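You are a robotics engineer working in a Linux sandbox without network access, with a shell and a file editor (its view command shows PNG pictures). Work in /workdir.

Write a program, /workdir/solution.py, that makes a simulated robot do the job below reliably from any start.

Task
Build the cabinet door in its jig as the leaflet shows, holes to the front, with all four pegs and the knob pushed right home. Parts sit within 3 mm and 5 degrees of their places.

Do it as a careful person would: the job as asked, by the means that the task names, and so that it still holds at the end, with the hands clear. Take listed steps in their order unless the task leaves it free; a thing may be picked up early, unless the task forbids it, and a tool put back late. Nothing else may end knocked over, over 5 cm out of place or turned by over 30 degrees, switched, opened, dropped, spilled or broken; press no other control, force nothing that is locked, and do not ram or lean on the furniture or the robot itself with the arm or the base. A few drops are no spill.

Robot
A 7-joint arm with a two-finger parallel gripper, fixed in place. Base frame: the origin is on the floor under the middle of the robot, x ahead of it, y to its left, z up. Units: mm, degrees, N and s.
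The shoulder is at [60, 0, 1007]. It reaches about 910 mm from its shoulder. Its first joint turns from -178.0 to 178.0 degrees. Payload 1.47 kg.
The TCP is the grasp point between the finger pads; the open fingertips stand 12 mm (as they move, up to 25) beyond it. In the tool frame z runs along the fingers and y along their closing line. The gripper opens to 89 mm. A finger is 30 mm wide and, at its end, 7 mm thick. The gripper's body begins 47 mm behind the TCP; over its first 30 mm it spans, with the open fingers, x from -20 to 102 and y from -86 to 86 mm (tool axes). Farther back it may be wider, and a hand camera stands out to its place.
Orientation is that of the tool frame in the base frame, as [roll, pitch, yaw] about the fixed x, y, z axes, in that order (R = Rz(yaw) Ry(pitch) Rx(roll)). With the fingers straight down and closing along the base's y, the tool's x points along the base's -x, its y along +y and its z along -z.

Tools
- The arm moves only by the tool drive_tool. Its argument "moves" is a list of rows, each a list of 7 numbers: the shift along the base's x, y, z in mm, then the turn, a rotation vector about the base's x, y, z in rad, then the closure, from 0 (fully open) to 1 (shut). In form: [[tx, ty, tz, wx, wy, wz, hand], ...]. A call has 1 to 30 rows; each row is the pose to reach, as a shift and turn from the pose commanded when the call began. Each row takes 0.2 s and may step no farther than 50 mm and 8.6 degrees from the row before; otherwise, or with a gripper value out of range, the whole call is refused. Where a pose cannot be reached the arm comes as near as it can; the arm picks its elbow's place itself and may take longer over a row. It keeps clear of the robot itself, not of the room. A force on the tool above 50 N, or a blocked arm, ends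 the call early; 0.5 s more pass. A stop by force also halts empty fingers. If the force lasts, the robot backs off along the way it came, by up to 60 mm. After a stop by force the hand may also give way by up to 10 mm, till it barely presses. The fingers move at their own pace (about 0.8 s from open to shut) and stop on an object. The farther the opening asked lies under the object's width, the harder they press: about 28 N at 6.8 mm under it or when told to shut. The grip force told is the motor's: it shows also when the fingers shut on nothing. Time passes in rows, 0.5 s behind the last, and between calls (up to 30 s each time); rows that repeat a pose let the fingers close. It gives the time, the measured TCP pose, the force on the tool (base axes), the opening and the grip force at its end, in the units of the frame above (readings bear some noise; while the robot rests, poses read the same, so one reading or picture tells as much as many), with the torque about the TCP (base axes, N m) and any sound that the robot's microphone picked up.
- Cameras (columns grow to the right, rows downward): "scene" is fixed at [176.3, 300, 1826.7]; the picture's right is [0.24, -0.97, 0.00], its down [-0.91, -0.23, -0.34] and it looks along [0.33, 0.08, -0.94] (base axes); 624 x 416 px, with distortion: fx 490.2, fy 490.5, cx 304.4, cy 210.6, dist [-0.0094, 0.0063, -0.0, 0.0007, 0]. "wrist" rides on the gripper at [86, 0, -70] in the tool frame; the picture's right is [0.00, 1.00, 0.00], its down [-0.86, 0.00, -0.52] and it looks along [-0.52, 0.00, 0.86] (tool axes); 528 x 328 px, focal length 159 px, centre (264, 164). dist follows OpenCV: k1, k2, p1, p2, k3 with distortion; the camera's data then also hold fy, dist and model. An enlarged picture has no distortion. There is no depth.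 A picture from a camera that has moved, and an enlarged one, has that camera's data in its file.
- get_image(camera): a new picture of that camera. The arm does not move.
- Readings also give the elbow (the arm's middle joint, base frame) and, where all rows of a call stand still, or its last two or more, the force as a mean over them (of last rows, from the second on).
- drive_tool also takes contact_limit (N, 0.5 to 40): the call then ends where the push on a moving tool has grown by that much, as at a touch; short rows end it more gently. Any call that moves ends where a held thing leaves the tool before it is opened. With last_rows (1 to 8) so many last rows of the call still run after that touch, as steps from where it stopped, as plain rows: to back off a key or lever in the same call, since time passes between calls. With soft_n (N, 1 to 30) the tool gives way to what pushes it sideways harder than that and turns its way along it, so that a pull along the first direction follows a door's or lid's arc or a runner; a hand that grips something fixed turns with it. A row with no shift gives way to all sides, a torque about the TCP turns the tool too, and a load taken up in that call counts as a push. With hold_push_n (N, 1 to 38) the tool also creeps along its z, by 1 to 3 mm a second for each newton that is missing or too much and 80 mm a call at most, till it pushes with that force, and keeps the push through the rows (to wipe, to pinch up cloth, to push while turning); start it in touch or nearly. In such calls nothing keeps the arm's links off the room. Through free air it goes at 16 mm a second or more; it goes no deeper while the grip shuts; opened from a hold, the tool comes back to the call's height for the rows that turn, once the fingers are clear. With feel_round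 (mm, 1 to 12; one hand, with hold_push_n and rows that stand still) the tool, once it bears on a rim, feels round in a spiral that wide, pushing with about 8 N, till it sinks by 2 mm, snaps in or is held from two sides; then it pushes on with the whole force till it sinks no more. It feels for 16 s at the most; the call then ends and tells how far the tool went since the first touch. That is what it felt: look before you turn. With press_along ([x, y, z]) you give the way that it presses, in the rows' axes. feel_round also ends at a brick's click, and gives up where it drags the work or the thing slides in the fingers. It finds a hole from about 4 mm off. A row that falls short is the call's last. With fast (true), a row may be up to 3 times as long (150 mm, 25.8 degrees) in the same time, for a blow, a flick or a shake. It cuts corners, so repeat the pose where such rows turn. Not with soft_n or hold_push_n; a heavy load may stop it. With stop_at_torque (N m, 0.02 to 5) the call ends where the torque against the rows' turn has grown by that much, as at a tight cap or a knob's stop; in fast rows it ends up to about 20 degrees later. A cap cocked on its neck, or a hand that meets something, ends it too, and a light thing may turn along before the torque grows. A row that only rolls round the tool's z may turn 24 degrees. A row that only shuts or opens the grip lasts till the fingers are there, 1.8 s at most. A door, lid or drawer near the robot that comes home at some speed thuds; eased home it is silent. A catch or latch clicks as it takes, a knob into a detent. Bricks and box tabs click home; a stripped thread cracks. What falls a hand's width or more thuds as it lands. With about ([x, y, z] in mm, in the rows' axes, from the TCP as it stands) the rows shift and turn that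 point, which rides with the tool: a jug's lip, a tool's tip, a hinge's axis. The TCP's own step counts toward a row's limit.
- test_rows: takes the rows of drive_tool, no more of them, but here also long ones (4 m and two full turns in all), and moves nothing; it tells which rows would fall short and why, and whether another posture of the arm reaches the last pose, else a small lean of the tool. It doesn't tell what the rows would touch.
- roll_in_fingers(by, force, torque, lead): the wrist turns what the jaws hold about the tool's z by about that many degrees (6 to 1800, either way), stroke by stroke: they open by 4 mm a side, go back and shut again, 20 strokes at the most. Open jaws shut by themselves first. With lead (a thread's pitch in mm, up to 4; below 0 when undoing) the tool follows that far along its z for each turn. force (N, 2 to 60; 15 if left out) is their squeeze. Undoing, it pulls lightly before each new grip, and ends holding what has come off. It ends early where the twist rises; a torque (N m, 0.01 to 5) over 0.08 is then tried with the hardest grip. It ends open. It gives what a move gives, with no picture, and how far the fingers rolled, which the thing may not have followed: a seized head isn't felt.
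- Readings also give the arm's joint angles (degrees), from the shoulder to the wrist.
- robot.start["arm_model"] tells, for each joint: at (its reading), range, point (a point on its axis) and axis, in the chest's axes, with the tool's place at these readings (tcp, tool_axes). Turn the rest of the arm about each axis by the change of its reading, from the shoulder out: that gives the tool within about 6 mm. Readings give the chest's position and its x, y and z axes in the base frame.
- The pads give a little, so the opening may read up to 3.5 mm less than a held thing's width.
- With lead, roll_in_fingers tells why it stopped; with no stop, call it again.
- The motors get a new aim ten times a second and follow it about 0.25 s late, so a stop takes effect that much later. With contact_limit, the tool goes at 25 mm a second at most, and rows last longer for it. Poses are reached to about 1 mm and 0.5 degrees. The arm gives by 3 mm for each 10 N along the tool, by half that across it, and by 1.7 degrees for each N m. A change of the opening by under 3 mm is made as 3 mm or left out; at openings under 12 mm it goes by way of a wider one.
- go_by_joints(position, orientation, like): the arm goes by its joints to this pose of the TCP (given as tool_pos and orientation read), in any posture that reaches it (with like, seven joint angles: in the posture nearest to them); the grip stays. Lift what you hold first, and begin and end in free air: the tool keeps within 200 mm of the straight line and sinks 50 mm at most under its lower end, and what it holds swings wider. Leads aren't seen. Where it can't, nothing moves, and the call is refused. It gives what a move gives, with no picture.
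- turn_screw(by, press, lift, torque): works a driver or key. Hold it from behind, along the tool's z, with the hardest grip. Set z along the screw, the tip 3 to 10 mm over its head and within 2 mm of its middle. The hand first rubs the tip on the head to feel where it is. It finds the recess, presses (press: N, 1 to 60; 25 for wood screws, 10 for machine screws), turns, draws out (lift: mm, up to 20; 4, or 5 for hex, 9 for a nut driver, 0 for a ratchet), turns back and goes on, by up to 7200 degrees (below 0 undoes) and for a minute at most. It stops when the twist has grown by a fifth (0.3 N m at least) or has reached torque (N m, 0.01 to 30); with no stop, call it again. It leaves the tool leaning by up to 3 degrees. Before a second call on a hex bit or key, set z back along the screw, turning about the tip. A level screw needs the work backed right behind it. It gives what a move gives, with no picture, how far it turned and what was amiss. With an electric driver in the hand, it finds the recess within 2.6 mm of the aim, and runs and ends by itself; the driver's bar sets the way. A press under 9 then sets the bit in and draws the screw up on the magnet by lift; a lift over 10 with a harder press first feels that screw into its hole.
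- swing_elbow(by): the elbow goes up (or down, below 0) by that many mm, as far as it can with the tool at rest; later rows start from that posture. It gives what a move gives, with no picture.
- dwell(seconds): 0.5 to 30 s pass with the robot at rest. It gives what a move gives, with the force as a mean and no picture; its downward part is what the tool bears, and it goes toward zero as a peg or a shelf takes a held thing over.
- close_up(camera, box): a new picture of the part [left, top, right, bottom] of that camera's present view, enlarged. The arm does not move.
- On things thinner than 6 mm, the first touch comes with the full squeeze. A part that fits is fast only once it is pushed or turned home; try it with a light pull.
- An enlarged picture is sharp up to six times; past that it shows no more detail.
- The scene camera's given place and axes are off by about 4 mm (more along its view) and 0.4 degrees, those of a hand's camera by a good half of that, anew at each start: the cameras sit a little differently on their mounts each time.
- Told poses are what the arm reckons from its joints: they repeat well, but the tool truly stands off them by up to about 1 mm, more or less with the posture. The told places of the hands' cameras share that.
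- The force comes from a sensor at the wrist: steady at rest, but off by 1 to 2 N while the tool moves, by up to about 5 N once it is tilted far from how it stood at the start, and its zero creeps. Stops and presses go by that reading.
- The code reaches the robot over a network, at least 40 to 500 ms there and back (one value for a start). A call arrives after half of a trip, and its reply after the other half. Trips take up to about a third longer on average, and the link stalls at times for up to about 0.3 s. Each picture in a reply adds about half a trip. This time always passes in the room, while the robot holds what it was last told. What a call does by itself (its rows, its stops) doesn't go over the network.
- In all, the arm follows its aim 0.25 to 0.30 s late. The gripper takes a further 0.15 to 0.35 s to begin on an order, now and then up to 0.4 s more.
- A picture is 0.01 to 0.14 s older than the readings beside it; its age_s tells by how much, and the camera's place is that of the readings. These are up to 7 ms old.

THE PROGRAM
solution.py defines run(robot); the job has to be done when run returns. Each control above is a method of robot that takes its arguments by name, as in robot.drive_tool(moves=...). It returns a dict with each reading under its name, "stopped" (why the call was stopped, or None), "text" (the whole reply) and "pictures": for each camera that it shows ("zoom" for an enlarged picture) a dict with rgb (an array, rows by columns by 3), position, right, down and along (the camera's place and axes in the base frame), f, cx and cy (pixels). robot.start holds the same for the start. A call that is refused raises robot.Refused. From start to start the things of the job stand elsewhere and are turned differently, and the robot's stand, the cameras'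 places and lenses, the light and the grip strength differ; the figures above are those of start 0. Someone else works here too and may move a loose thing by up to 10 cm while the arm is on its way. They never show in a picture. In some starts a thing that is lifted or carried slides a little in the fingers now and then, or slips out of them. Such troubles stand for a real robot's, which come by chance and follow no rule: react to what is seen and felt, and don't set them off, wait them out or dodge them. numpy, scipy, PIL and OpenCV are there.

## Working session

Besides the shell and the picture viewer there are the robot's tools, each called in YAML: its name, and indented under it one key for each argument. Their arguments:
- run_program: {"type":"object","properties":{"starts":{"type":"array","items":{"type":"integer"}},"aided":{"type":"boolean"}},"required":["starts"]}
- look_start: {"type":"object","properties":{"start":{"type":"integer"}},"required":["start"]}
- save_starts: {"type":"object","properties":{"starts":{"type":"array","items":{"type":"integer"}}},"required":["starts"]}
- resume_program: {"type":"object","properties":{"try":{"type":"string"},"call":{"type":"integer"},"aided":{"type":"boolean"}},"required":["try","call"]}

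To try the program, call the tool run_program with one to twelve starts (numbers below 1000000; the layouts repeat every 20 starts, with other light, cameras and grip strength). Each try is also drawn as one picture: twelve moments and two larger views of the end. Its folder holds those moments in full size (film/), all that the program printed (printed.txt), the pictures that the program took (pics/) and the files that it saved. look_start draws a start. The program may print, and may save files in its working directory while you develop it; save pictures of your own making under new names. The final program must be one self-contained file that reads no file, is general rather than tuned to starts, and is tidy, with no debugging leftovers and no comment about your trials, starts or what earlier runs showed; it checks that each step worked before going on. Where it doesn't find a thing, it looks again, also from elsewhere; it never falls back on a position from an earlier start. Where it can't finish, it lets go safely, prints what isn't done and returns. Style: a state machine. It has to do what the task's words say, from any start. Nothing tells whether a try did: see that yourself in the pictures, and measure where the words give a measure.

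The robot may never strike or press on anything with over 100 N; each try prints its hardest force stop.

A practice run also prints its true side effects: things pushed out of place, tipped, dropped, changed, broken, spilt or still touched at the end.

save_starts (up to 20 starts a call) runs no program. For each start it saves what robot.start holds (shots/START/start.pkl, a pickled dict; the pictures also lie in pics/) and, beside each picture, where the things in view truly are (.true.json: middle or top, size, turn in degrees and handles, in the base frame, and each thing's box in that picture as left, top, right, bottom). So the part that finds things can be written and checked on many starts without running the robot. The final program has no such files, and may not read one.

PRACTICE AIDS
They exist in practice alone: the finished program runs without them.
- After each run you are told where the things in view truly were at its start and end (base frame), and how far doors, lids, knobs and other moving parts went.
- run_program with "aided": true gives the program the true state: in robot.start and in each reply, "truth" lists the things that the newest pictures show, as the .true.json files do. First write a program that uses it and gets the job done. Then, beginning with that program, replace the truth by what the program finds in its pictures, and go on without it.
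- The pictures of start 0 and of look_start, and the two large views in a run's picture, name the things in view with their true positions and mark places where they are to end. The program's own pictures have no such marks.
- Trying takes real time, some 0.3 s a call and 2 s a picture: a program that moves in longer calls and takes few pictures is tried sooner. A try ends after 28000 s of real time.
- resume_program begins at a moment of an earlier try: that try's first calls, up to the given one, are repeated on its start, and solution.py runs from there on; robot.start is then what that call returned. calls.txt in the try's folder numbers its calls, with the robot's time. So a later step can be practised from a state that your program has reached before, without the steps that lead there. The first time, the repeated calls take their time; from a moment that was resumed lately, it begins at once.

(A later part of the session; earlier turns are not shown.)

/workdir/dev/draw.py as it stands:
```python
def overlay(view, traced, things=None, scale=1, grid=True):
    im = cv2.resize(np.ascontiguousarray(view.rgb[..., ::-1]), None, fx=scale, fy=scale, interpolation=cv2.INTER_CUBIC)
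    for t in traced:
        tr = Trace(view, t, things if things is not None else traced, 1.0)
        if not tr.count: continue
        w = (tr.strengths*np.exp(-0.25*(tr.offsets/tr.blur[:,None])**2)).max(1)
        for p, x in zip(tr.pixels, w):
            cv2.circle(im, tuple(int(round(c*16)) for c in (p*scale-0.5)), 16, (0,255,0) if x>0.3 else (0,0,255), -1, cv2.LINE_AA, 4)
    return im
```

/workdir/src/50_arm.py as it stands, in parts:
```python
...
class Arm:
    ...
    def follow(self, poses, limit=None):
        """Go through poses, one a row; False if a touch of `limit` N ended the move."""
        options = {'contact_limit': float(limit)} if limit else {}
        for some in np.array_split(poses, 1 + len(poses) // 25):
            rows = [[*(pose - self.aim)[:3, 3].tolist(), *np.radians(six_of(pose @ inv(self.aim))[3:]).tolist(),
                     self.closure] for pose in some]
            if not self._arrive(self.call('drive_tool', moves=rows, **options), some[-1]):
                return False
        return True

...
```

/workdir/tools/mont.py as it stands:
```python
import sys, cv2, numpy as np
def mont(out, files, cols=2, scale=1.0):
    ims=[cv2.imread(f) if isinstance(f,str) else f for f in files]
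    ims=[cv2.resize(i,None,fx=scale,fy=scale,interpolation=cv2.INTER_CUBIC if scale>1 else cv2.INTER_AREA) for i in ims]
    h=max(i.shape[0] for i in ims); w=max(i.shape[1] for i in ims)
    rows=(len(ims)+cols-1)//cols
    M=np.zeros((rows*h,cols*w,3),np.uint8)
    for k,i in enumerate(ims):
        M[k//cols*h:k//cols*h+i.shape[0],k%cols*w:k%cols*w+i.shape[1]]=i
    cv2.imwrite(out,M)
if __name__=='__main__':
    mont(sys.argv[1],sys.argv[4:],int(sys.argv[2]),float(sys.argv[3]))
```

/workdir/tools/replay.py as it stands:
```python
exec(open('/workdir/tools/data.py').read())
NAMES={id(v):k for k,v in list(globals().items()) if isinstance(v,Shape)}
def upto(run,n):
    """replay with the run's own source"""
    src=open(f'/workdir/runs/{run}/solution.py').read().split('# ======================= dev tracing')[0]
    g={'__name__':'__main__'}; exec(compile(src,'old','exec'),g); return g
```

```bash
cd /workdir && cat src/30_fit.py src/32_spot.py
```

```text
# ---------------------------------------------------------------------------
# Measuring: fitting shapes to the edges in pictures
# ---------------------------------------------------------------------------

def doubt(mm, degrees, pivot=np.eye(4)):
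    """The doubt about a pose: standard deviations along and about the axes of a pivot on it."""
    axes, lever = pivot[:3, :3], np.cross(pivot[:3, 3], pivot[:3, :3].T).T
    return np.block([[axes * mm, np.radians(lever * degrees)], [0 * axes, axes * degrees]])


class Mount:
    """What is learnt about a camera: how it sits off its told pose, and the tints that it gives to the bench."""

    def __init__(self, sees_arm):
        self.pose, self.grey, self.sees_arm = np.eye(4), np.zeros(3), sees_arm


class View:
    """A picture with its camera, and the hand as it stood then."""

    def __init__(self, picture, mount, hand=None):
        self.rgb = np.asarray(picture['rgb'])
        self.image = 100 * np.log(cv2.GaussianBlur(self.rgb.astype(np.float32), (0, 0), 0.7) + 25)
        self.told = frame(picture['right'], picture['down'], picture['along'], picture['position'])
        self.mount, self.hand = mount, hand
        self.focal = np.array([picture['f'], picture.get('fy', picture['f'])])
        self.centre = np.array([picture['cx'], picture['cy']])
        self.size = np.array(self.rgb.shape[1::-1])
        slope = np.linalg.norm(np.gradient(cv2.blur(self.image, (1, 7))[::4], axis=1), axis=2)
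        self.grain = max(0.4, float(np.median(slope)))

    @property
    def pose(self):
        return self.told @ self.mount.pose

    def tints(self):
        """The warmth, the redness and the brightness of each pixel."""
        smooth = cv2.GaussianBlur(self.rgb.astype(np.float32), (0, 0), 1.2)
        return 100 * np.log(smooth + 5) @ np.float32([[1, 1.2, 0], [0, -2, 0], [-1, 0.8, 1]])

    def veil(self):
        """One where the white arm is in the picture."""
        warmth, _, brightness = np.moveaxis(self.tints - self.mount.grey, 2, 0)
        white = np.uint8((warmth < 14) & (brightness > 22) & self.mount.sees_arm)
        return cv2.dilate(cv2.erode(white, np.ones((15, 15))), np.ones((21, 21)))

    def learn_grey(self):
        """Take the cooler half of the picture for the bench."""
        tints = self.tints.reshape(-1, 3)
        self.mount.grey = np.median(tints[tints[:, 0] < np.median(tints[:, 0])], axis=0)

    def likeness(self, wood):
        """How much each pixel looks like a kind of wood, from 0 to 1."""
        tints = (self.tints - self.mount.grey)[..., :2]
        beyond = np.abs(tints - tints.clip(*wood.T)) / [6, 2.5]
        return (1 - beyond.max(axis=2)).clip(0, 1).astype(np.float32)

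    def project(self, points):
        """Pixels (counted from the picture's corner) and depths of points."""
        local = apply(inv(self.pose), points)
        depth = np.maximum(local[..., 2], 1e-3)
        return local[..., :2] / depth[..., None] * self.focal + self.centre, depth

    def shows(self, points, things, border=6):
        pixels, depth = self.project(points)
        seen = (depth > 15) & np.all((pixels > border) & (pixels < self.size - border), axis=1)
        seen &= self.read(self.veil, pixels) == 0
        for thing in [*things, self.hand]:
            if seen.any():
                seen[seen] = thing.entry(self.pose[:3, 3], points[seen]) == 1
        return seen

    def read(self, image, pixels):
        """An image's values at these pixels; zero outside it."""
        count = pixels.size // 2
        grid = np.resize((pixels - 0.5).clip(-1e4, 1e4).astype(np.float32), (count // 1000 + 1, 1000, 2))
        values = cv2.remap(image, grid, None, cv2.INTER_LINEAR).reshape(-1, *image.shape[2:])
        return values[:count].reshape(pixels.shape[:-1] + image.shape[2:])


class Trace:
    """The edges that a view shows within `reach` mm across each visible edge of a thing."""

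    PEAKS = 6

    def __init__(self, view, thing, things, reach):
        self.view, self.thing = view, thing
        eye = apply(inv(thing.pose), view.pose[:3, 3])
        spacing = np.clip(5 * np.linalg.norm(eye) / view.focal[0], thing.shape.radius / 100, 8)
        marks, ways = thing.shape.marks(spacing, eye)
        seen = view.shows(apply(thing.pose, marks), [thing] + [t for t in things if t is not thing])
        self.marks, ways = marks[seen], ways[seen]
        self.count = len(self.marks)
        if not self.count:
            return
        self.pixels, depth = view.project(apply(thing.pose, self.marks))
        along = unit(view.project(apply(thing.pose, self.marks + 0.1 * ways))[0] - self.pixels)
        self.across = along[:, ::-1] * [1, -1]
        self.scale = view.focal[0] / depth                   # pixels a mm
        self.blur = np.hypot(0.45, 0.1 * self.scale)         # pixels by which a true edge may be off
        self._find_peaks(along, np.clip(reach * self.scale, 3, 110))

    def _find_peaks(self, along, reach):
        steps = np.arange(-int(reach.max()) - 3, int(reach.max()) + 4)
        lines = self.pixels[:, None] + steps[:, None] * self.across[:, None]
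        profile = np.mean([self.view.read(self.view.image, lines + k * along[:, None])
                           for k in (-3, -1.5, 0, 1.5, 3)], axis=0)
        slope = np.linalg.norm(np.gradient(profile, axis=1), axis=2)
        usable = (np.abs(steps) <= reach[:, None]) & np.all((lines > 4) & (lines < self.view.size - 4), axis=2)
        peaks = slope * (slope == ndimage.maximum_filter1d(slope, 5, axis=1)) * usable
        best = np.argsort(-peaks, axis=1)[:, :self.PEAKS]
        rows = np.arange(self.count)[:, None]
        left, top, right = (slope[rows, (best + k).clip(0, len(steps) - 1)] for k in (-1, 0, 1))
        self.offsets = steps[best] + np.clip(0.5 * (right - left) / (2 * top - left - right + 1e-6), -0.5, 0.5)
        contrast = peaks[rows, best] / self.view.grain
        self.strengths = np.clip(np.log(contrast / 2 + 1e-6) / 2, 0, 1) ** 0.7

    def misses(self):
        """How far each edge found lies from where the present poses put it, in pixels."""
        pixels = self.view.project(apply(self.thing.pose, self.marks))[0]
        return self.offsets - np.sum((pixels - self.pixels) * self.across, axis=1)[:, None]

    def slopes(self, unknown):
        """How the edges move in the picture as a thing or a mount is nudged."""
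        relative = inv(self.view.pose) @ self.thing.pose
        local = apply(relative, self.marks)
        pull = np.column_stack([self.across, -np.sum(self.across * local[:, :2], axis=1) / local[:, 2]])
        pull *= self.scale[:, None]
        if unknown is self.view.mount:
            return -np.hstack([pull, np.radians(np.cross(local, pull))])
        pull = pull @ relative[:3, :3]
        return np.hstack([pull, np.radians(np.cross(self.marks, pull))]) * (unknown is self.thing)


class Fit:
    """The edges of some things in some views, as a linear problem in the unknown poses.

    `doubts` gives the doubt about each unknown."""

    def __init__(self, views, traced, things, doubts, reach):
        self.doubts, self.support, self.share = doubts, 0.0, 0.0
        traces = [Trace(view, thing, things, reach) for view in views for thing in traced]
        traces = [trace for trace in traces if trace.count]
        self.count = sum(trace.count for trace in traces)
        if not self.count:
            return
        self.misses = np.vstack([trace.misses() for trace in traces])
        self.strengths = np.vstack([trace.strengths for trace in traces])
        self.scale = np.concatenate([trace.scale for trace in traces])
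        self.blur = np.concatenate([trace.blur for trace in traces])
        self.foremost = np.concatenate([np.full(trace.count, trace.thing is traced[0]) for trace in traces])
        self.slopes = np.vstack([np.hstack([trace.slopes(unknown) @ spread
                                            for unknown, spread in doubts.items()]) for trace in traces])

    def _match(self, guesses, slack):
        """For each guess and mark: the weight and the miss of the edge that suits it best."""
        width = np.hypot(self.blur, slack * self.scale)
        moved = guesses @ self.slopes.T
        weights = self.strengths * np.exp(-0.25 * ((self.misses - moved[..., None]) / width[:, None]) ** 2)
        return weights.max(axis=2), self.misses[np.arange(self.count), weights.argmax(axis=2)], width

    def settle(self, guesses, slacks, prior):
        """Draw each guess to the edges near it; return the best one."""
        for slack in slacks:
            weights, misses, width = self._match(guesses, slack)
            weighted = (self.slopes * (0.25 * weights / width ** 2)[..., None]).transpose(0, 2, 1)
            normal = weighted @ self.slopes + np.eye(len(prior))
            guesses = np.linalg.solve(normal, weighted @ misses[..., None] + prior[:, None])[..., 0]
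        weights = self._match(guesses, 0)[0]
        best = np.argmax(weights.sum(axis=1) - 0.5 * np.sum((guesses - prior) ** 2, axis=1))
        told = self.slopes / self.blur[:, None]
        least = linalg.eigvalsh(told.T * weights[best] @ told + 0.5 * np.eye(len(prior)),
                                told.T @ told + np.eye(len(prior)))[0]
        self.support = (2 * weights[best].mean() + least) / 3
        self.share = weights[best] @ self.foremost / (self.foremost.sum() + 1)
        self.covariance = np.linalg.inv(normal[best])
        return guesses[best]

    def _sift(self, start, strays, slack):
        """Settle a guess and the most promising of some that stray from it."""
        guesses = np.vstack([start, start + strays])
        scores = np.concatenate([self._match(some, slack)[0].sum(axis=1) for some in np.array_split(guesses, 20)])
        chosen = guesses[np.r_[0, np.argsort(-scores)[:2 + len(strays) // 50]]]
        return self.settle(chosen, slack * np.array([1.5, 1, 1, 0.7, 0.5, 0.35, 0.2, 0.1, 0, 0]), 0 * start)

    def search(self, slack):
        """The best of many guesses: from all over the range of doubt, then from along the first unknown's axes."""
        axes = np.eye(self.slopes.shape[1])
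        best = self._sift(0 * axes[0], np.random.default_rng(0).normal(size=(600, len(axes))), slack)
        return self._sift(best, np.kron(np.linspace(-4.5, 4.5, 36)[:, None], axes[:3]), slack / 6)

    def adopt(self, guess):
        for (unknown, spread), six in zip(self.doubts.items(), guess.reshape(-1, 6)):
            unknown.pose = unknown.pose @ nudge(spread @ six)


def measure(views, traced, things, doubts, reach):
    """Move the unknowns till the traced things fit the views; `things` may hide them.

    Returns the last fit, whose `support` is the share of the edges that were found."""
    done = np.zeros(6 * len(doubts))
    for stage, width in enumerate([reach, min(reach, 2.5), 1.0]):
        fit = Fit(views, traced, things, doubts, width)
        if fit.count < 8:
            break
        if stage == 0:
            guess = fit.search(reach / 8)
        else:
            guess = fit.settle(0 * done[None], width * np.array([0.2, 0.1, 0.05, 0, 0]), -done)
        fit.adopt(guess)
        done += guess
    return fit


# ---------------------------------------------------------------------------
# Searching: where a shape lies, by a swarm of guesses that climb to what the views show
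# ---------------------------------------------------------------------------

BEARINGS = 12
LEEWAYS = (4, 2, 1)     # pixels by which an edge may be missed, from the first guesses to the last
CHANCE = np.random.default_rng(0)


def patch(pose, x, y):
    """A level area on which things may lie."""
    return Thing(Shape([box(x, y, [-300, 0])]), pose)


def resting(shape, pose):
    """The pose raised or lowered till the shape lies on the plane z = 0."""
    return shift(z=-apply(pose, shape.corners)[:, 2].min()) @ pose


def nudges(shifts, turns):
    poses = np.tile(np.eye(4), (len(turns), 1, 1))
    poses[:, :3, 3], poses[:, :3, :3] = shifts, Rotation.from_rotvec(turns, degrees=True).as_matrix()
    return poses


@functools.lru_cache(maxsize=48)
def edge_maps(view, leeway):
    """For each of some bearings: how clear an edge of that bearing runs within `leeway` pixels."""
    slopes = np.stack(np.gradient(view.image, axis=(1, 0)), axis=-1)
    xx, xy, yy = (cv2.GaussianBlur(np.sum(slopes[..., a] * slopes[..., b], axis=2), (0, 0), 0.8)
                  for a, b in ((0, 0), (0, 1), (1, 1)))
    contrast = np.sqrt(np.hypot(xx - yy, 2 * xy)) / view.grain
    clear = np.clip(np.log(contrast / 2.5 + 1e-6) / 1.5, 0, 1) * (contrast >= 1.1 * cv2.blur(contrast, (5, 5)))
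    twice = np.arctan2(-2 * xy, yy - xx)
    disc = cv2.getStructuringElement(cv2.MORPH_ELLIPSE, (2 * leeway + 1,) * 2)
    maps = [clear * np.cos(twice - 2 * np.pi * k / BEARINGS).clip(0) ** 4 for k in range(BEARINGS)]
    return np.float16([cv2.GaussianBlur(cv2.dilate(one, disc), (0, 0), 0.9 * leeway) for one in maps])


class Evidence:
    """A view, made ready to be asked about many points at once."""

    def __init__(self, view, wood, things):
        self.view, self.likeness = view, view.likeness(wood)
        cells = np.stack(np.meshgrid(*(np.arange(1.5, size + 2, 3) for size in view.size)), axis=-1)
        rays = np.dstack([(cells - view.centre) / view.focal, np.ones(cells.shape[:2])]).reshape(-1, 3)
        ends = apply(view.pose, 2000 * rays)
        depths = 2000 * np.min([thing.entry(view.pose[:3, 3], ends) for thing in [*things, view.hand]], axis=0)
        depths = np.kron(depths.reshape(cells.shape[:2]), np.ones((3, 3)))
        self.depths = np.pad(depths[3:view.size[1] - 3, 3:view.size[0] - 3], 3) * (1 - view.veil)

    def locate(self, points):
        """The cells of points (x, y, z first, in the camera's axes), and whether no known thing hides them."""
        depths = np.maximum(points[2], 1)
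        cells = tuple((points[k] / depths * self.view.focal[k] + self.view.centre[k])
                      .clip(0, self.view.size[k] - 1).astype(int) for k in (1, 0))
        return cells, depths < self.depths[cells]


class Swarm:
    """Looks for a shape in some views, among known things."""

    def __init__(self, views, shape, things):
        self.views, self.shape, self.things = views, shape, things
        self.evidence = [Evidence(view, shape.wood, things) for view in views]
        odds = np.cumsum(shape.lengths ** 0.6 * np.minimum(1, 8 * shape.lengths / shape.radius) * shape.crease)
        edge = np.searchsorted(odds, np.linspace(0.005, 0.995, 80) * odds[-1])
        self.marks, self.ways = spread_along(shape.edges, np.bincount(edge, minlength=len(odds)))
        self.sides = shape.sides[edge]
        inner = (self.marks - 2.5 * unit(self.sides.sum(axis=1)))[self.sides.any(axis=(1, 2))]
        self.inner = np.vstack([inner[::2], inner[1::6] / 2])

    def colour(self, poses, points):
        """For each pose: how well the points suit the wood, and the share of them that is in sight."""
        like = seen = 0
        for evidence in self.evidence:
            cells, shown = evidence.locate(self._local(evidence, poses, points, 1))
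            like, seen = like + evidence.likeness[cells] * shown, seen + shown
        unseen = 0.02 * len(points) * (len(self.views) - 0.9)
        return np.array([(like.sum(axis=1) / (seen.sum(axis=1) + unseen)) ** 2, np.mean(seen > 0, axis=1)])

    def outline(self, poses, leeway):
        """For each pose: the share of the shape's edges that are found."""
        found = seen = 0
        for evidence in self.evidence:
            eyes = np.einsum('nij,ni->nj', poses[:, :3, :3], evidence.view.pose[:3, 3] - poses[:, :3, 3])
            facing = [eyes @ side.T >= np.sum(side * self.marks, axis=1) for side in self.sides.transpose(1, 0, 2)]
            points, ways = (self._local(evidence, poses, *some) for some in ((self.marks, 1), (self.ways, 0)))
            cells, shown = evidence.locate(points * (1 - 3 / np.maximum(points[2], 5)))
            shown &= facing[0] | facing[1]
            runs = ways[:2] * points[2] - points[:2] * ways[2]
            bearings = np.round(np.arctan2(runs[1], runs[0]) * BEARINGS / np.pi).astype(int) % BEARINGS
            found += np.sum(edge_maps(evidence.view, leeway)[(bearings, *cells)] * shown, axis=1, dtype=float)
            seen += shown.sum(axis=1)
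        return found / (seen + 3 * len(self.evidence))

    @staticmethod
    def _local(evidence, poses, points, weight):
        relative = np.float32(inv(evidence.view.pose) @ poses)[:, :3].transpose(1, 0, 2)
        return relative @ np.float32(np.column_stack([points, np.full(len(points), weight)]).T)

    def rate(self, poses, leeway):
        return self.colour(poses, self.inner).prod(axis=0) * (0.05 * leeway + self.outline(poses, leeway))

    def scatter(self, rests, area, height=0.0):
        """Guesses on an area in these rests; with a height, also guesses above it and in any attitude."""
        count = 30000
        rests = np.array([resting(self.shape, rest) for rest in rests])
        which = CHANCE.integers(len(rests), size=10 * count)
        places = CHANCE.uniform(area.shape.low, area.shape.high, (len(which), 3))
        places[:, 2] = rests[which, 2, 3] + CHANCE.exponential(height, len(which)) * (CHANCE.random(len(which)) < 0.7)
        places = apply(area.pose, places)
        odds = self.colour(nudges(places, 0 * places), np.zeros((1, 3)))[0] ** 3 + 1e-9
        chosen = CHANCE.choice(len(places), count, p=odds / odds.sum())
        tumbles = CHANCE.normal(size=(count, 3)) * CHANCE.choice([0, 20, 90], (count, 1)) * bool(height)
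        yaws = nudges(-rests[which[chosen], :3, 3], np.outer(CHANCE.uniform(0, 360, count), Z))
        return nudges(places[chosen], tumbles) @ yaws @ rests[which[chosen]]

    def _distinct(self, poses, scores, count, distance):
        """The best poses that put the shape's corners so far apart."""
        moments = np.einsum('nij,j,nkj->nik', poses[:, :3, :3], self.shape.high - self.shape.low, poses[:, :3, :3])
        middle = (self.shape.corners.mean(axis=0) + self.inner.mean(axis=0)) / 2
        traits = np.hstack([poses[:, :3, 3] + poses[:, :3, :3] @ middle, moments.reshape(-1, 9) / 3])
        kept, order = [], np.argsort(-scores)
        while len(order) and len(kept) < count:
            kept.append(order[0])
            order = order[np.linalg.norm(traits[order] - traits[order[0]], axis=1) > distance]
        return poses[kept]

    def climb(self, poses, free, normal=Z):
        """The best poses near these guesses, the best first; unless `free`, they move only in a plane."""
        poses = poses[np.argsort(-self.colour(poses, self.inner).prod(axis=0))[:3000]]
        scores = self.rate(poses, LEEWAYS[0])
        for leeway, count in zip(LEEWAYS, (80, 36, 16)):
            stride = leeway * np.sqrt(self.shape.radius) / 7
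            poses = self._distinct(poses, scores, count, 3 + 1.5 * stride)
            for _ in range(14):
                steps = stride * CHANCE.normal(size=(len(poses), 12, 6)) * CHANCE.random((len(poses), 12, 6)) ** 2
                steps[:, 0] = 0
                steps[..., 3:] /= self.shape.levers
                steps = np.einsum('nij,nksj->nksi', poses[:, :3, :3], steps.reshape(len(poses), 12, 2, 3))
                bound = steps[:, 8 * free:]
                bound[:] = bound * [[1], [0]] - bound @ np.outer(normal, normal)
                brood = np.repeat(poses, 12, axis=0)
                moves = nudges(*steps.reshape(-1, 2, 3).transpose(1, 0, 2))
                brood[:, :3, :3], brood[:, :3, 3] = moves[:, :3, :3] @ brood[:, :3, :3], (brood + moves)[:, :3, 3]
                scores = self.rate(brood, leeway).reshape(-1, 12)
                poses, scores = brood[12 * np.arange(len(poses)) + scores.argmax(axis=1)], scores.max(axis=1)
        return list(self._distinct(poses, scores, 10, 5))

    def examine(self, pose, level):
        """Measure the shape near a pose, at which it may be known to lie level; return (rating, thing)."""
        thing = Thing(self.shape, pose)
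        unsure = doubt(2, 2 / self.shape.levers)
        if level:
            unsure = doubt([2.5, 2.5, 0.7], np.array([50, 50, 200]) / self.shape.radius, inv(turned_like(pose)))
        support = measure(self.views, [thing], self.things, {thing: unsure}, 5).support
        overlap = thing.clearance(self.things, 0)
        sunk = min(Thing(self.shape, shift(z=-drop) @ thing.pose).clearance(self.things, 0) for drop in (6, 12))
        borne = overlap > -3 and sunk < overlap - 0.5
        return borne * support * self.colour(thing.pose[None], self.inner)[0, 0], thing
```

```bash
cd /workdir && cat dev/trace.py | head -150; head -12 runs/025_start46/log.txt | cut -c1-250
```

```text
# ======================= dev tracing (not part of the program) =======================
import pickle, time, traceback, sys, re
np.set_printoptions(precision=2, suppress=True, linewidth=200)
_RECS = [open('rec0.pkl', 'wb')]; _LOG = open('log.txt', 'w'); _B = [None]; _N = [0]; _CALLS = [0]; _TRUTH = [None]; _NOW = []; _VIEWS = []
NAMES = {id(v): k for k, v in list(globals().items()) if isinstance(v, Shape)}
TRUE_NAMES = {'HINGE_STILE': 'hinge stile', 'KNOB_STILE': 'knob stile', 'END_RAIL': 'end rail', 'MIDDLE_RAIL': 'middle rail', 'PANEL': 'door panel', 'PEG': 'square peg', 'KNOB': 'wooden knob'}
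def _dump(x):
    if _RECS[-1].tell() > 33e6: _RECS.append(open('rec%d.pkl' % len(_RECS), 'wb'))
    pickle.dump(x, _RECS[-1]); _RECS[-1].flush()
def log(*a):
    print(*a, file=_LOG); _LOG.flush()
def _J():
    b = _B[0]
    return b.bench.jig.pose if b and b.bench else np.eye(4)
def _name(t):
    return NAMES.get(id(getattr(t, 'shape', None)), 'door')
def _truth(r):
    if r.get('truth'):
        J = _J(); old = _TRUTH[0] or set()
        now = {'%s %s y%.0f t%.0f' % (t['name'], apply(inv(J), t['centre']).round(1), (t['yaw'] - heading(J[:3, 0]) + 180) % 360 - 180, t.get('tilt', -1)) for t in r['truth'] if 'centre' in t}
        for s in sorted(now - old): log('      TRUE', s)
        _TRUTH[0] = old | now
        _NOW.extend(t for t in r['truth'] if 'centre' in t)
def _err(part):
    c = [(part.place - t['centre']) @ _J()[:3, :3] for t in _NOW if t['name'] == TRUE_NAMES.get(_name(part))]
    if not c: return 'err ?'
    e = min(c, key=np.linalg.norm)
    return ('ERR %s' if np.linalg.norm(e) > 2.5 else 'err %s') % e.round(1)
_call = Arm.call
def call(self, control, **a):
    _CALLS[0] += 1
    r = _call(self, control, **a)
    J = _J()
    _dump((control, a, r if control == 'close_up' else {k: v for k, v in r.items() if k != 'pictures'}))
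    if 'tool_pos' in r and control not in ('close_up', 'get_image'):
        extra = ''; del _NOW[:]; del _VIEWS[:]
        if control == 'drive_tool':
            m = np.array(a['moves'][-1]); extra = 'n%d %s r%.0f %s' % (len(a['moves']), (m[:3] @ J[:3, :3]).round(1), np.degrees(np.linalg.norm(m[3:6])), {k: v for k, v in a.items() if k != 'moves'} or '')
        known = ('time', 'tool_pos', 'orientation', 'ft_force', 'moment', 'finger_gap', 'gripper_force', 'joint angles', 'elbow', 'chest', 'mean', 'joints allow')
        text = ' / '.join(l for l in r['text'].splitlines() if not l.startswith(known))
        text = re.sub('the force on the tool changed by as much as was asked[^/]*', 'touch ', text)
        log('   #%d t%.0f' % (_CALLS[0], r['time']), control[:5], extra, '->', apply(inv(J), r['tool_pos']).round(1), 'F', (np.array(r['ft_force']) @ J[:3, :3]).round().astype(int), 'gap', r['finger_gap'], text[:260], np.round(r['joint angles']).astype(int) if control != 'drive_tool' or 'reach' in text else '')
    _truth(r)
    return r
Arm.call = call
_look = Eyes.look
def look(self, *a, **k):
    _VIEWS.append(_look(self, *a, **k)); return _VIEWS[-1]
Eyes.look = look
def _draw(views, traced, things):
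    _N[0] += 1
    ims = [overlay(v, traced, things) for v in views[:4]]
    h = max(i.shape[0] for i in ims)
    cv2.imwrite('m%03d.jpg' % _N[0], np.hstack([np.pad(i, ((0, h - i.shape[0]), (0, 0), (0, 0))) for i in ims]), [1, 92])
def _moved(u, p):
    J = _J()
    return '%s at %s d %s %s' % (_name(u), apply(inv(J), u.place).round(1), ((u.place - p[:3, 3]) @ J[:3, :3]).round(1), (six_of(u.pose @ inv(p))[3:] @ J[:3, :3]).round(1))
_sight = Builder.sight
def sight(self, part, *a, **k):
    p = part.pose; del _VIEWS[:]
    s = _sight(self, part, *a, **k); host = self.plan.berth.host
    _draw(_VIEWS, [part, host], [host] + [t for t in self.bench.things() if t not in self.bench.door and t.shape is not host.shape])
    log('  M%03d sight %.2f' % (_N[0], s), _moved(part, p), _err(part), 'host', six_of(inv(self.plan.berth.nominal) @ host.pose).round(1), 'proud %.1f' % self.plan.berth.proud(part))
    return s
Builder.sight = sight
_confirm = Bench.confirm
def confirm(self, views, part):
    p = part.pose; del _RATED[:]
    s = _confirm(self, views, part)
    _draw(views, [part], self.things())
    log('  M%03d confirm' % _N[0], s, ' '.join(_RATED), _moved(part, p), _err(part))
    return s
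Bench.confirm = confirm
_RATED = []
_examine = Swarm.examine
def examine(self, pose, level):
    r, t = _examine(self, pose, level); t.r = r; _RATED.append('%.0f%s' % (100 * r, '' if level else '/')); return r, t
Swarm.examine = examine
_take = Bench.take_stock
def take_stock(self, views):
    old = self.loose[:]
    _take(self, views)
    _draw([views[k] for k in (0, -3, -5, -2)], self.things(), self.things())
    log('  M%03d stock' % _N[0], len(self.loose), 'mounts', [six_of(m.pose).round(1) for m in _B[0].eyes.mounts.values()], 'MISSING %s' % [NAMES[id(k.shape)] for k in self.kinds.values() if self.missing(k)] if len(self.loose) + len(self.door) < 12 else '')
    for part in self.loose:
        if part not in old or 'ERR' in _err(part): log('  found' if part not in old else '  kept', _name(part), '%.2f' % part.r, six_of(inv(_J()) @ part.pose).round(), _err(part))
Bench.take_stock = take_stock
_init = Builder.__init__
def init(self, robot):
    _init(self, robot); _B[0] = self; _dump(robot.start)
Builder.__init__ = init
def _wrap(name):
    f = getattr(Builder, name)
    @functools.wraps(f)
    def g(self, *a, **k):
        log('==', name, self.step.name if self.step else '', 'cpu %.0f' % time.process_time(),
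            'grip w%d c%.0f gap %d %s %s' % (self.plan.grip.width, self.plan.grip.cost, self.plan.gap, (inv(_J()) @ self.plan.pick)[:3, 2].round(2), 'HOME' if self.plan.berth.final else 'perch') if name == 'grasp' else '')
        try: return f(self, *a, **k)
        except Trouble as t:
            log('!! TROUBLE', t); raise
        except Exception:
            log('!! CRASH', traceback.format_exc()); raise
    setattr(Builder, name, g)
for _n in 'find_jig calibrate survey approach grasp fit press check inspect recover finish give_up look_around carry release drag let_go feel_seated trace_slip'.split():
    if hasattr(Builder, _n): _wrap(_n)
== find_jig  cpu 1 
   #1 t6 drive n22 [ 68.  254.6 -36.4] r147  -> [ 448.4  300.9 1070.1] F [0 0 0] gap 88.7  
      TRUE door panel [530. 163. 808.] y-45 t90
      TRUE door panel [580. 212. 808.] y-45 t90
      TRUE end rail [106. 453. 829.] y-45 t90
      TRUE end rail [219. 566. 829.] y135 t90
      TRUE hinge stile [328. 322. 762.] y-43 t90
      TRUE knob stile [258. 271. 762.] y-58 t90
      TRUE leaflet [784. 425. 873.] y-52 t0
      TRUE middle rail [163. 509. 829.] y-45 t90
      TRUE square peg [428. 136. 766.] y-53 t90
      TRUE square peg [452. 104. 766.] y-44 t90
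```

View /workdir/runs/025_start46/m025.jpg

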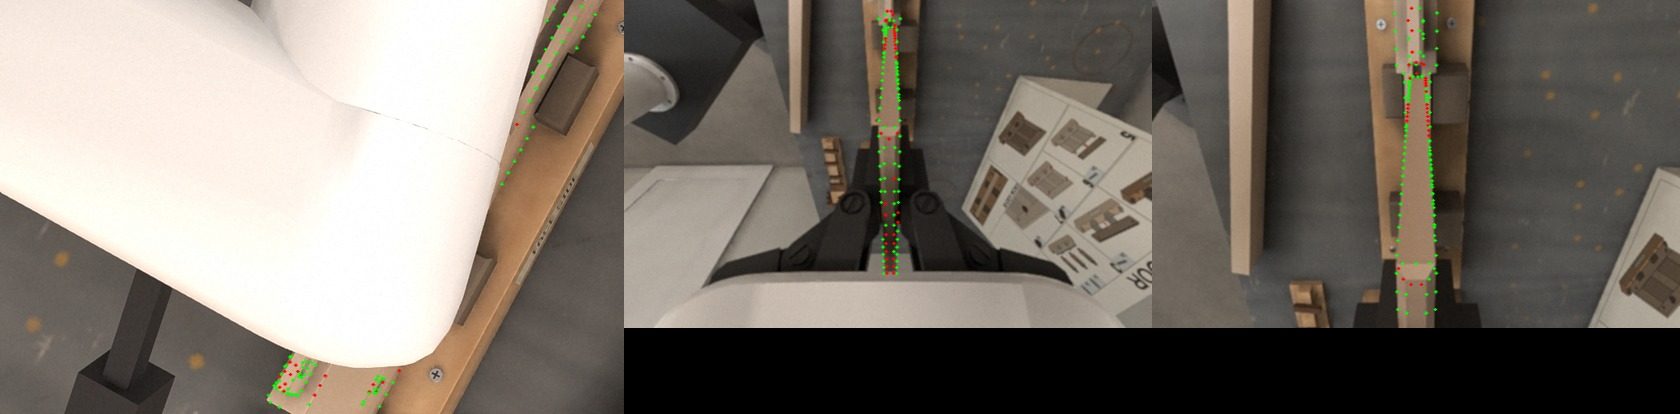

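View /workdir/runs/025_start46/m024.jpg

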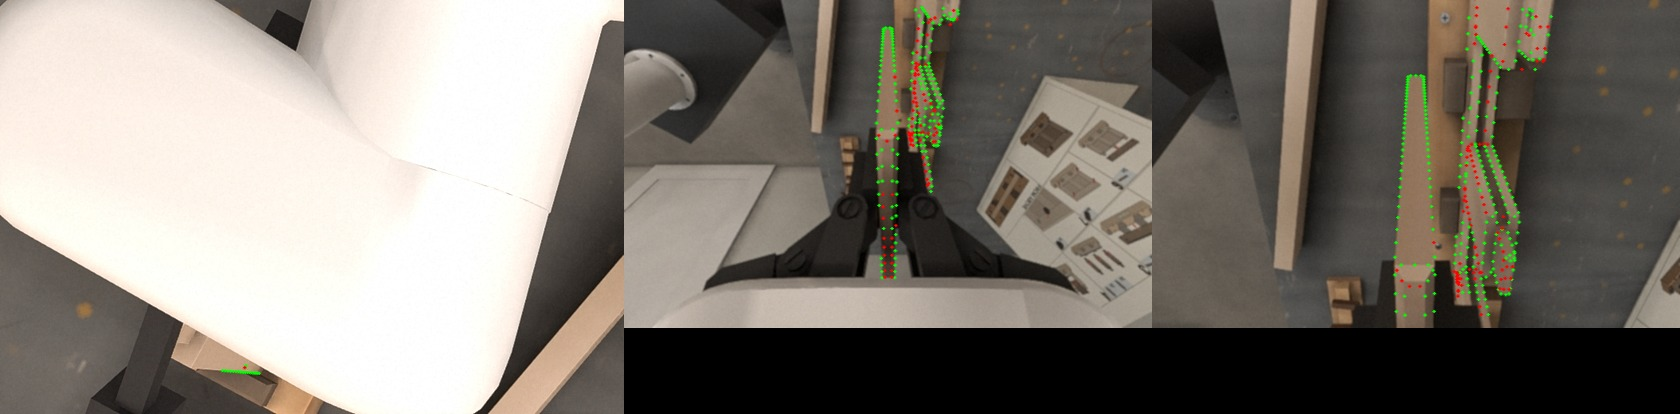

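```bash
cd /workdir && sed -n 268,315p runs/025_start46/log.txt | sed "s/'contact_limit': /L/; s/  */ /g" | cut -c1-220
```

```text
 #175 t312 drive n1 [0. 0. 0.] r0 -> [127.9 -0.4 247.7] F [0 0 0] gap 22.1 
 #176 t313 drive n2 [-0. -0. 50.] r0 -> [128.1 0. 297.8] F [0 0 0] gap 22.1 
 #177 t314 drive n5 [ 132. -44.4 -103.3] r0 -> [260.1 -44.5 193.9] F [0 0 0] gap 22.1 
 #178 t315 drive n2 [ -0.1 -0.1 -24.7] r0 -> [259.7 -45.1 169.6] F [0 0 1] gap 22.1 
 M023 confirm True 64/ 64 PANEL at [260. -45.8 69.1] d [ 0.1 -0.7 0.3] [0.4 0.2 0.1] err [-0.4 1.1 1.1]
== grasp left panel cpu 116 grip w6 c0 gap 22 [-0. 0. -1.] HOME
 #180 t316 drive n1 [ 0.5 -1.3 0.3] r0 -> [260.3 -46.2 170. ] F [0 0 0] gap 22.1 
 #181 t320 drive n3 [ -0.2 0.2 -60. ] r0 {L8.0} -> [260.1 -46.1 109.8] F [0 0 1] gap 22.1 
 #182 t321 drive n1 [0. 0. 0.] r0 -> [260.1 -46.1 109.7] F [0 0 1] gap 6.1 
 TRUE door panel [260.5 -46.9 69. ] y-0 t90
 #183 t323 drive n2 [ 0. 0. 35.] r0 {L38.0} -> [260.2 -46.3 145. ] F [0 0 0] gap 6.1 
 TRUE door panel [260.5 -46.9 104. ] y-0 t90
== carry left panel cpu 116 
 #184 t324 drive n1 [ 0. -0. 25.] r0 -> [260.1 -46.2 170. ] F [0 0 0] gap 6.1 
 TRUE door panel [261.2 -46.2 129. ] y-0 t90
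 #185 t327 drive n10 [-323.9 -4. 163.3] r0 -> [-63.5 -50.2 333.8] F [0 0 0] gap 6.1 
 TRUE door panel [-62. -50. 292.] y-0 t90
 TRUE door panel [-62. -50. 293.] y-0 t90
 M024 sight 0.70 PANEL at [-64.5 -50.5 295.4] d [-1.1 -0.3 2.3] [ 0.1 -0.4 0.2] ERR [-2.5 -0.6 2.4] host [-0.5 0.1 0.5 0.1 0. -0.1] proud 155.5
== fit left panel cpu 116 
 #189 t330 drive n2 [ 0.8 49.9 -1.9] r0 {L6.0} -> [-62.1 0.2 331. ] F [0 0 0] gap 6.1 
 TRUE door panel [-61.1 0.2 290. ] y-0 t90
 M025 sight 0.53 PANEL at [-63.6 0.2 292.7] d [0. 0.1 0.1] [-0. -0.1 -0.1] ERR [-2.5 -0.1 2.7] host [ 0. 0.2 0.3 0.1 -0. -0.1] proud 153.0
 #193 t333 drive n1 [ 0.3 0.3 -0.3] r0 {L6.0} -> [-62.2 -0.2 330.7] F [0 0 0] gap 6.1 
 TRUE door panel [-61.1 0.2 289. ] y-0 t90
 #194 t340 drive n7 [ 0. 0.2 -156. ] r0 {L6.0} -> [-62.9 0.7 180.8] F [0 0 1] gap 6.1 stopped in row 7: touch 
 TRUE door panel [-61.8 -0.5 140. ] y-0 t90
 TRUE middle rail [ 0.4 -0.7 140. ] y-1 t90
 #195 t341 drive n1 [ 0. -0. -3.] r0 -> [-62.9 1.1 180.8] F [ 0 -1 6] gap 6.1 
 TRUE door panel [-61.8 0.9 140. ] y-0 t90
 TRUE end rail [-126.2 0.5 140. ] y-0 t90
 TRUE middle rail [ 1.1 0. 140. ] y-1 t90
 #196 t342 drive n1 [ 0.2 -0.9 -3. ] r0 -> [-63.1 1.1 180.7] F [ 0 -2 10] gap 6.1 
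 #197 t342 drive n1 [ 0.4 -1.2 -2. ] r0 -> [-63. 0.3 180.7] F [-1 -1 12] gap 6.1 
 TRUE door panel [-61.8 -0.5 139. ] y-0 t90
 #198 t343 drive n1 [-0.2 -0.2 -1.5] r0 -> [-62.9 0.5 180.7] F [ 0 -2 14] gap 6.1 
 #199 t344 drive n1 [ 0. -0.6 -1.5] r0 -> [-63. 0.2 180.6] F [ 1 -1 17] gap 6.1 
 #200 t345 drive n3 [-1. 2.8 10.8] r0 -> [-62.9 0.2 180.6] F [0 0 1] gap 6.1 
 M026 sight 0.44 PANEL at [-94.6 0.3 149.9] d [-30.3 0.1 7.6] [ 0.1 25.3 0.1] ERR [-32.8 0.8 9.9] host [-0.1 -0. -0. 0. -0. 0. ] proud 10.4
 #204 t354 drive n7 [ -0. -0. 160.4] r0 {L25.0} -> [-63.2 -0.1 341.2] F [0 0 0] gap 6.1 
 TRUE door panel [-61.8 -0.5 300. ] y-0 t90
 TRUE end rail [-126.9 -0.2 140. ] y1 t90
 M027 sight 0.55 PANEL at [-67.5 0.2 299.3] d [ 27.3 0.3 -11.2] [ 0.1 -22.3 -0.2] ERR [-5.7 0.7 -0.7] host [-0.5 0.5 0.1 0. -0. -0.1] proud 159.7
 #208 t357 drive n1 [ 1.1 0.6 -6.5] r3 {L6.0} -> [-62.6 0.6 335. ] F [0 0 0] gap 6.1 
 TRUE door panel [-59.7 0.2 294. ] y-0 t90
 M028 sight 0.45 PANEL at [-64.7 -0. 293.1] d [ 0.2 -0.5 0.2] [-0.5 0.1 -0. ] ERR [-5. -0.2 -0.9] host [ 0.1 1. 0.2 0.1 0. -0. ] proud 153.4
 #212 t360 drive n1 [ 0.7 -1.8 -0.2] r1 {L6.0} -> [-61.2 -1.5 333.7] F [0 0 0] gap 6.1 
 TRUE door panel [-58.3 -1.2 293. ] y-0 t90
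```

```bash
cd /workdir && cat tools/data.py tools/smoke.py; ls tools; ls runs | tr '\n' ' '; du -sh runs; df -h . | tail -1
```

```text
import pickle, glob, sys, time
sys.path.insert(0,'/workdir/tools')
from mont import mont
for f in sorted(glob.glob('/workdir/src/*.py'))+['/workdir/dev/draw.py']:
    exec(compile(open(f).read(),f,'exec'))
np.set_printoptions(precision=2,suppress=True,linewidth=160)
def load(s,run='006'):
    return pickle.load(open(f'/workdir/runs/{run}_start{s}/log.pkl','rb'))
STARTS=[1,6,7,8,10,12,14,17]
import json
def pics(run):
    out=[]
    for f in sorted(glob.glob(f'/workdir/runs/{run}/pics/*_zoom.json')):
        j=json.load(open(f)); j['rgb']=cv2.imread(f[:-4]+'png')[...,::-1]; out.append(j)
    return out
def record(run):
    out=[]
    for name in sorted(glob.glob(f'/workdir/runs/{run}/rec*.pkl')):
        f=open(name,'rb')
        try:
            while True: out.append(pickle.load(f))
        except EOFError: pass
    return out
class EndOfRecord(BaseException): pass
class Replay:
    class Refused(Exception): pass
    def __init__(self,run):
        r=record(run); self.start=r[0]; self.calls=r[1:]; self.k=0
    def __getattr__(self,name):
        def f(**a):
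            if self.k>=len(self.calls): raise EndOfRecord()
            c,_,reply=self.calls[self.k]; self.k+=1
            assert c==name,(self.k,c,name)
            return reply
        return f
# run the built solution.py against the first calls of a recorded run
import os,sys,tempfile
exec(open('/workdir/tools/data.py').read())
r=Replay(sys.argv[1] if len(sys.argv)>1 else sorted(glob.glob('/workdir/runs/*/rec1.pkl'))[-1].split('/')[-2]); r.calls=r.calls[:70]
os.chdir(tempfile.mkdtemp()); g={}; exec(compile(open('/workdir/solution.py').read(),'solution.py','exec'),g)
try: g['run'](r)
except (EndOfRecord,AssertionError) as e: print('smoke ok up to call',r.k,repr(e))
data.py
ed.py
fake.py
fakeall.sh
flat.py
lg.sh
limbs.py
looks.py
mksights.py
mont.py
one_sight.py
panelreach.py
pegs.py
replay.py
shapefit.py
smoke.py
st.sh
test_find.py
test_sight.py
test_survey.py
tri.py
002_start0 003_start0 004_start0 004_start3 004_start4 005_start5 006_start1 006_start10 006_start12 006_start14 006_start17 006_start6 006_start7 006_start8 007_start0 008_start0 009_start0 010_start0 011_start0 012_start8 013_start0 013_start1 013_start12 013_start6 014_start0 014_start1 014_start12 014_start6 015_start6 016_start0 016_start1 016_start12 016_start6 017_start0 017_start12 017_start14 017_start2 017_start3 017_start4 018_start10 018_start11 018_start13 018_start15 018_start16 018_start5 018_start7 018_start9 019_start18 019_start19 019_start20 019_start22 020_start20 021_start20 022_start20 022_start21 022_start23 022_start24 022_start25 022_start32 023_start20 023_start21 023_start23 023_start24 023_start25 023_start32 024_start3 025_start42 025_start46 025_start52 025_start55 1.3G	runs
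/dev/vda        252G  2.9G   79G   4% /
```

```bash
cd /workdir && grep -h "sight.*PANEL" runs/02[1-5]*/log.txt | sed 's/  */ /g; s/\[ /[/g; s/ \]/]/g; s/host.*proud/p/; s/sight//; s/PANEL at//' | awk '{ if ($NF > 100) print }' | grep -v " -\?0\.[0-9] 29\| -\?0\. 29\| -\?1\.[0-9] 29" | cut -c1-120 | head -50
```

```text
 M020  0.66  [-67.1 -50. 290.9] d [-2. 0.1 -2.1] [-0.4 0.6 -0.1] err [1.4 -1. -0.1] p 150.8
 M023  0.60  [-63.8 -0. 302.8] d [0.1 -0.2 0.1] [0.1 -0. 0.1] err [1.5 -1.3 -0.2] p 162.0
 M026  0.63  [-64.5 -2.1 303.7] d [0. 0. 0.1] [-0.1 0.1 0.1] err [1.5 -1.2 -0.3] p 162.8
 M028  0.64  [-64.2 1.4 257.6] d [0.3 0.1 0.2] [-0.1 -0.4 -0.1] err [1.1 -1.2 -0.4] p 116.9
 M029  0.70  [-63.8 2.1 304.7] d [0.4 0.1 1.2] [0.2 0.1 0.1] err [1.5 -0.6 0.7] p 163.8
 M032  0.58  [-62.6 -1.1 300.5] d [-0.1 0.5 -0.9] [0. 0.2 0.2] ERR [1.2 -0.9 2.5] p 159.0
 M037  0.71  [63.1 -50.1 293.6] d [-0.8 0.4 1.4] [-0. 0.5 -0.3] err [0. -0.7 1.6] p 155.0
 M019  0.68  [-63.7 -50.3 292.1] d [0.2 0. 0.3] [0. 0.2 0.] err [0.2 -0.4 0.1] p 152.1
 M023  0.70  [63.6 -50.1 292.4] d [0.3 0. 0.3] [0.1 0.3 -0.1] err [0.2 -0. 0.4] p 152.0
 M019  0.65  [-63.4 -50.1 293.4] d [0.1 0.5 1.3] [-0.1 0.5 0.2] err [0.3 -0.6 0.4] p 153.6
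 M020  0.67  [-64.3 1. 291.9] d [-0.3 -0.4 -0.3] [-0.1 0. -0.1] err [0. 0.3 0.9] p 151.3
 M023  0.71  [64. -50.1 292.9] d [0.7 0.2 0.] [-0.1 -0.2 0.1] err [-0.2 0.5 0.9] p 152.5
 M019  0.74  [-64.4 -50. 293.] d [-0.2 0.2 0.1] [-0.2 0.2 -0.2] err [0.4 0.2 -0.] p 152.6
 M023  0.72  [63.5 -50.5 292.4] d [-0.6 -0.3 0.1] [-0.1 0.5 -0.] err [1. -0.7 1.4] p 152.5
 M019  0.64  [-63.9 -49.5 293.6] d [-0.5 0.2 0.9] [-0. 0.3 -0.2] err [-0.4 0.1 0.6] p 152.9
 M023  0.64  [64.2 -49.9 292.9] d [0.7 0.4 0.3] [-0.1 -0. -0.2] err [-0.3 0.2 0.9] p 152.4
 M019  0.72  [-63.4 -50.4 291.9] d [-0.1 0.4 -0.6] [-0.3 -0.7 0.1] err [-0.3 -0. -0.1] p 152.2
 M024  0.71  [63.9 -50.6 295.2] d [-0.8 -0.1 1.9] [-0. 0.1 0.3] ERR [1.2 -0.2 2.2] p 155.7
 M025  0.69  [-63.5 -49.7 293.5] d [-0.5 0.5 1.] [0. 0.5 0.] err [0.4 -0. 0.5] p 153.4
 M029  0.71  [66.3 -49.6 280.9] d [3. 0.3 -12.3] [-0.1 -0.1 -0.1] err [0.1 0. 0.9] p 140.8
 M027  0.67  [-61.3 -50.4 255.9] d [2.3 0.1 -36.1] [0. 0.1 -0.] err [-0.1 -0.2 0.9] p 115.8
 M030  0.62  [-65.2 0.6 302.9] d [-0.6 -0.1 -0.5] [-0.1 0. -0.] ERR [-0.4 0.6 2.9] p 162.8
 M034  0.65  [68.8 -50.1 274.1] d [5.1 0.1 -18.5] [-0.1 -0.1 -0.] err [-0.1 0.2 1.1] p 133.4
 M024  0.70  [-64.5 -50.5 295.4] d [-1.1 -0.3 2.3] [0.1 -0.4 0.2] ERR [-2.5 -0.6 2.4] p 155.5
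 M029  0.55  [-80.3 -0.4 248.1] d [-11.9 -0. 2.5] [-0. -27.9 -0.3] ERR [-23.5 -0.6 -7.9] p 108.5
 M030  0.38  [-82.8 -1.5 303.2] d [-4.7 -0.1 -1.7] [-0.1 -2.3 0.1] ERR [-27.3 -0.3 -9.8] p 163.5
 M035  0.57  [-63.9 -50.5 293.3] d [0.6 0.1 1.1] [0.1 -0.6 -0.2] err [-1.2 0.2 1.3] p 152.7
 M039  0.61  [64.6 -50.8 293.1] d [1.1 -0.1 0.6] [0.1 -0.9 -0.1] ERR [-2.1 -0.4 2.1] p 153.7
 M042  0.40  [57.9 -0.9 245.3] d [-0.4 -0.9 5.9] [-0.5 -2.2 0.2] ERR [-12.5 -0.6 -3.7] p 105.7
 M043  0.46  [69.4 -1.8 311.4] d [8.8 -0.1 2.3] [-0.1 -3.5 -0.2] ERR [-3.8 -0.1 -1.6] p 171.6
 M046  0.39  [53.2 -0.9 263.1] d [-8.7 -0.2 1.3] [0.2 2.6 0.2] ERR [-12.3 -1.4 0.1] p 123.2
 M047  0.56  [63.7 -1.7 306.1] d [10.4 -0. 2.3] [-0. -35.4 -0.8] ERR [-1.8 -0.8 2.1] p 166.1
 M021  0.65  [-63.7 -50.4 292.4] d [-0.1 0.3 -0.1] [-0. 0.3 -0.] err [-0.8 0.3 0.4] p 152.0
 M025  0.62  [64.2 -50.6 291.6] d [0.6 0.3 0.] [0. -0.1 0.1] err [-0.3 0.4 -0.4] p 151.6
```

```bash
cd /workdir && python3 tools/mont.py /tmp/a.jpg 1 0.8 runs/025_start46/m040.jpg runs/025_start46/m047.jpg && cat tools/test_sight.py tools/mksights.py | cut -c1-220
```

```text
exec(open('/workdir/tools/data.py').read())
TRUE_NAMES = {'HINGE_STILE': 'hinge stile', 'KNOB_STILE': 'knob stile', 'END_RAIL': 'end rail', 'MIDDLE_RAIL': 'middle rail', 'PANEL': 'door panel', 'PEG': 'square peg', 'KNOB': 'wooden knob'}
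def BRIGHT(start):
    v=View(start['pictures']['scene'],Mount(True)); t=v.tints[140:280,200:420].reshape(-1,3); return np.median(t[t[:,0]<np.median(t[:,0]),2])
def setup(start,d):
    r=Replay.__new__(Replay); r.start,r.calls,r.k=start,d['calls'],0
    b=Builder(r); T=lambda n,p:Thing(globals()[n],p)
    for n,(p,g) in d['mounts'].items(): b.eyes.mounts[n].pose,b.eyes.mounts[n].grey=p,(g if len(g)==3 else np.r_[g,BRIGHT(start)])
    B=b.bench=Bench(T(*d['fixtures'][0]),b.steps)
    for n,p in d['fixtures'][1:]: B.fixtures[globals()[n]]=T(n,p)
    for s,e in zip(b.steps,d['door']): s.part=T(*e)
    part=T(d['name'],d['pose']); B.loose=[T(*e) for e in d['loose']]+[part]; b.step=b.steps[len(d['door'])]
    a=b.arm; a.pose,a.gap,a.joints=d['tool'],d['gap'],d['joints']
    n,nom,*rest=d['berth']; b.plan=Plan(part,part.pose,None,Berth(T(n,nom) if n else joined(B.door,nom),*rest))
    if d['held']: a.held,a.in_hand=part,inv(a.pose)@part.pose
    return b,part
if __name__=='__main__':
  rng=np.random.default_rng(1)
  for run in sys.argv[2:]:
    start,S=pickle.load(open(f'/workdir/runs/{run}/sights.pkl','rb')); out=[]; t=time.time()
    for d in S[:45]:
        if sys.argv[1]=='slide' and (not d['held'] or d['name'] in ('PEG','KNOB')): continue
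        b,part=setup(start,d); J=b.bench.jig.pose
        if sys.argv[1]=='slide':
            k=min(1,part.shape.radius/70); st=rng.uniform(-1,1,3)*[22*k,22*k,14]
            part.pose=b.arm.pose@shift(z=15)@nudge([st[0],0,st[1],0,st[2],0])@shift(z=-15)@inv(b.arm.pose)@d['result']; b.arm.in_hand=inv(b.arm.pose)@part.pose
        sh=[]; s0=b.sight; b.sight=lambda *a:(sh.append(s0(*a)),sh[-1])[1]
        try:
            b.sight_held() if d['held'] else b.sight_seated()
            if sys.argv[1]=='slide': b.arm.robot.k=0; del sh[:]; b.sight_held()
        except Trouble: pass
        except EndOfRecord: continue
        dd=apply(inv(b.plan.berth.host.pose),part.place)-apply(inv(d['host']),d['result'][:3,3])
        e=lambda p:min([(p-x['centre'])@J[:3,:3] for c in d['calls'] for x in c[2]['truth'] if x['name']==TRUE_NAMES[d['name']]],key=np.linalg.norm,default=np.zeros(3)).round(1)
        if np.abs(dd).max()>3 or sh[0]<0.45: print(run,d['k'],d['name'],d['held'],'%.2f>%.2f'%(d['share'],sh[0]),'old',e(d['result'][:3,3]),'new',e(part.place),'%.1f deg'%apart(part.pose,d['result'])[1],st.round() if sys
        out.append(dd)
    print(run,len(out),'%.0fs'%(time.time()-t),np.median(np.abs(out),axis=0),flush=True)
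# dump the inputs of every sight() of a run, by replaying it with its own source
exec(open('/workdir/tools/replay.py').read())
for run in sys.argv[1:]:
    g=upto(run,0); N={id(v):k for k,v in g.items() if isinstance(v,g['Shape'])}; out=[]; r=Replay(run); old=g['Builder'].sight
    def sight(self,part,*a):
        be=self.plan.berth; k=r.k; arm=self.arm
        d=dict(k=k,name=N[id(part.shape)],pose=part.pose,held=arm.held is part,tool=arm.pose,gap=arm.gap,joints=arm.joints,mounts={n:(m.pose,m.grey) for n,m in self.eyes.mounts.items()},
               fixtures=[(N[id(t.shape)],t.pose) for t in self.bench.fixtures.values()],door=[(N[id(t.shape)],t.pose) for t in self.bench.door],loose=[(N[id(t.shape)],t.pose) for t in self.bench.loose if t is not part],
               berth=(N.get(id(be.host.shape)),be.nominal,be.seat,be.way,be.mouth,be.lead,be.final))
        s=old(self,part,*a); d.update(share=s,result=part.pose,host=be.host.pose,calls=r.calls[k:r.k]); out.append(d); return s
    g['Builder'].sight=sight
    try: g['run'](r)
    except (EndOfRecord,AssertionError) as e: print('end',repr(e))
    pickle.dump((r.start,out),open(f'/workdir/runs/{run}/sights.pkl','wb')); print(run,len(out))
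```

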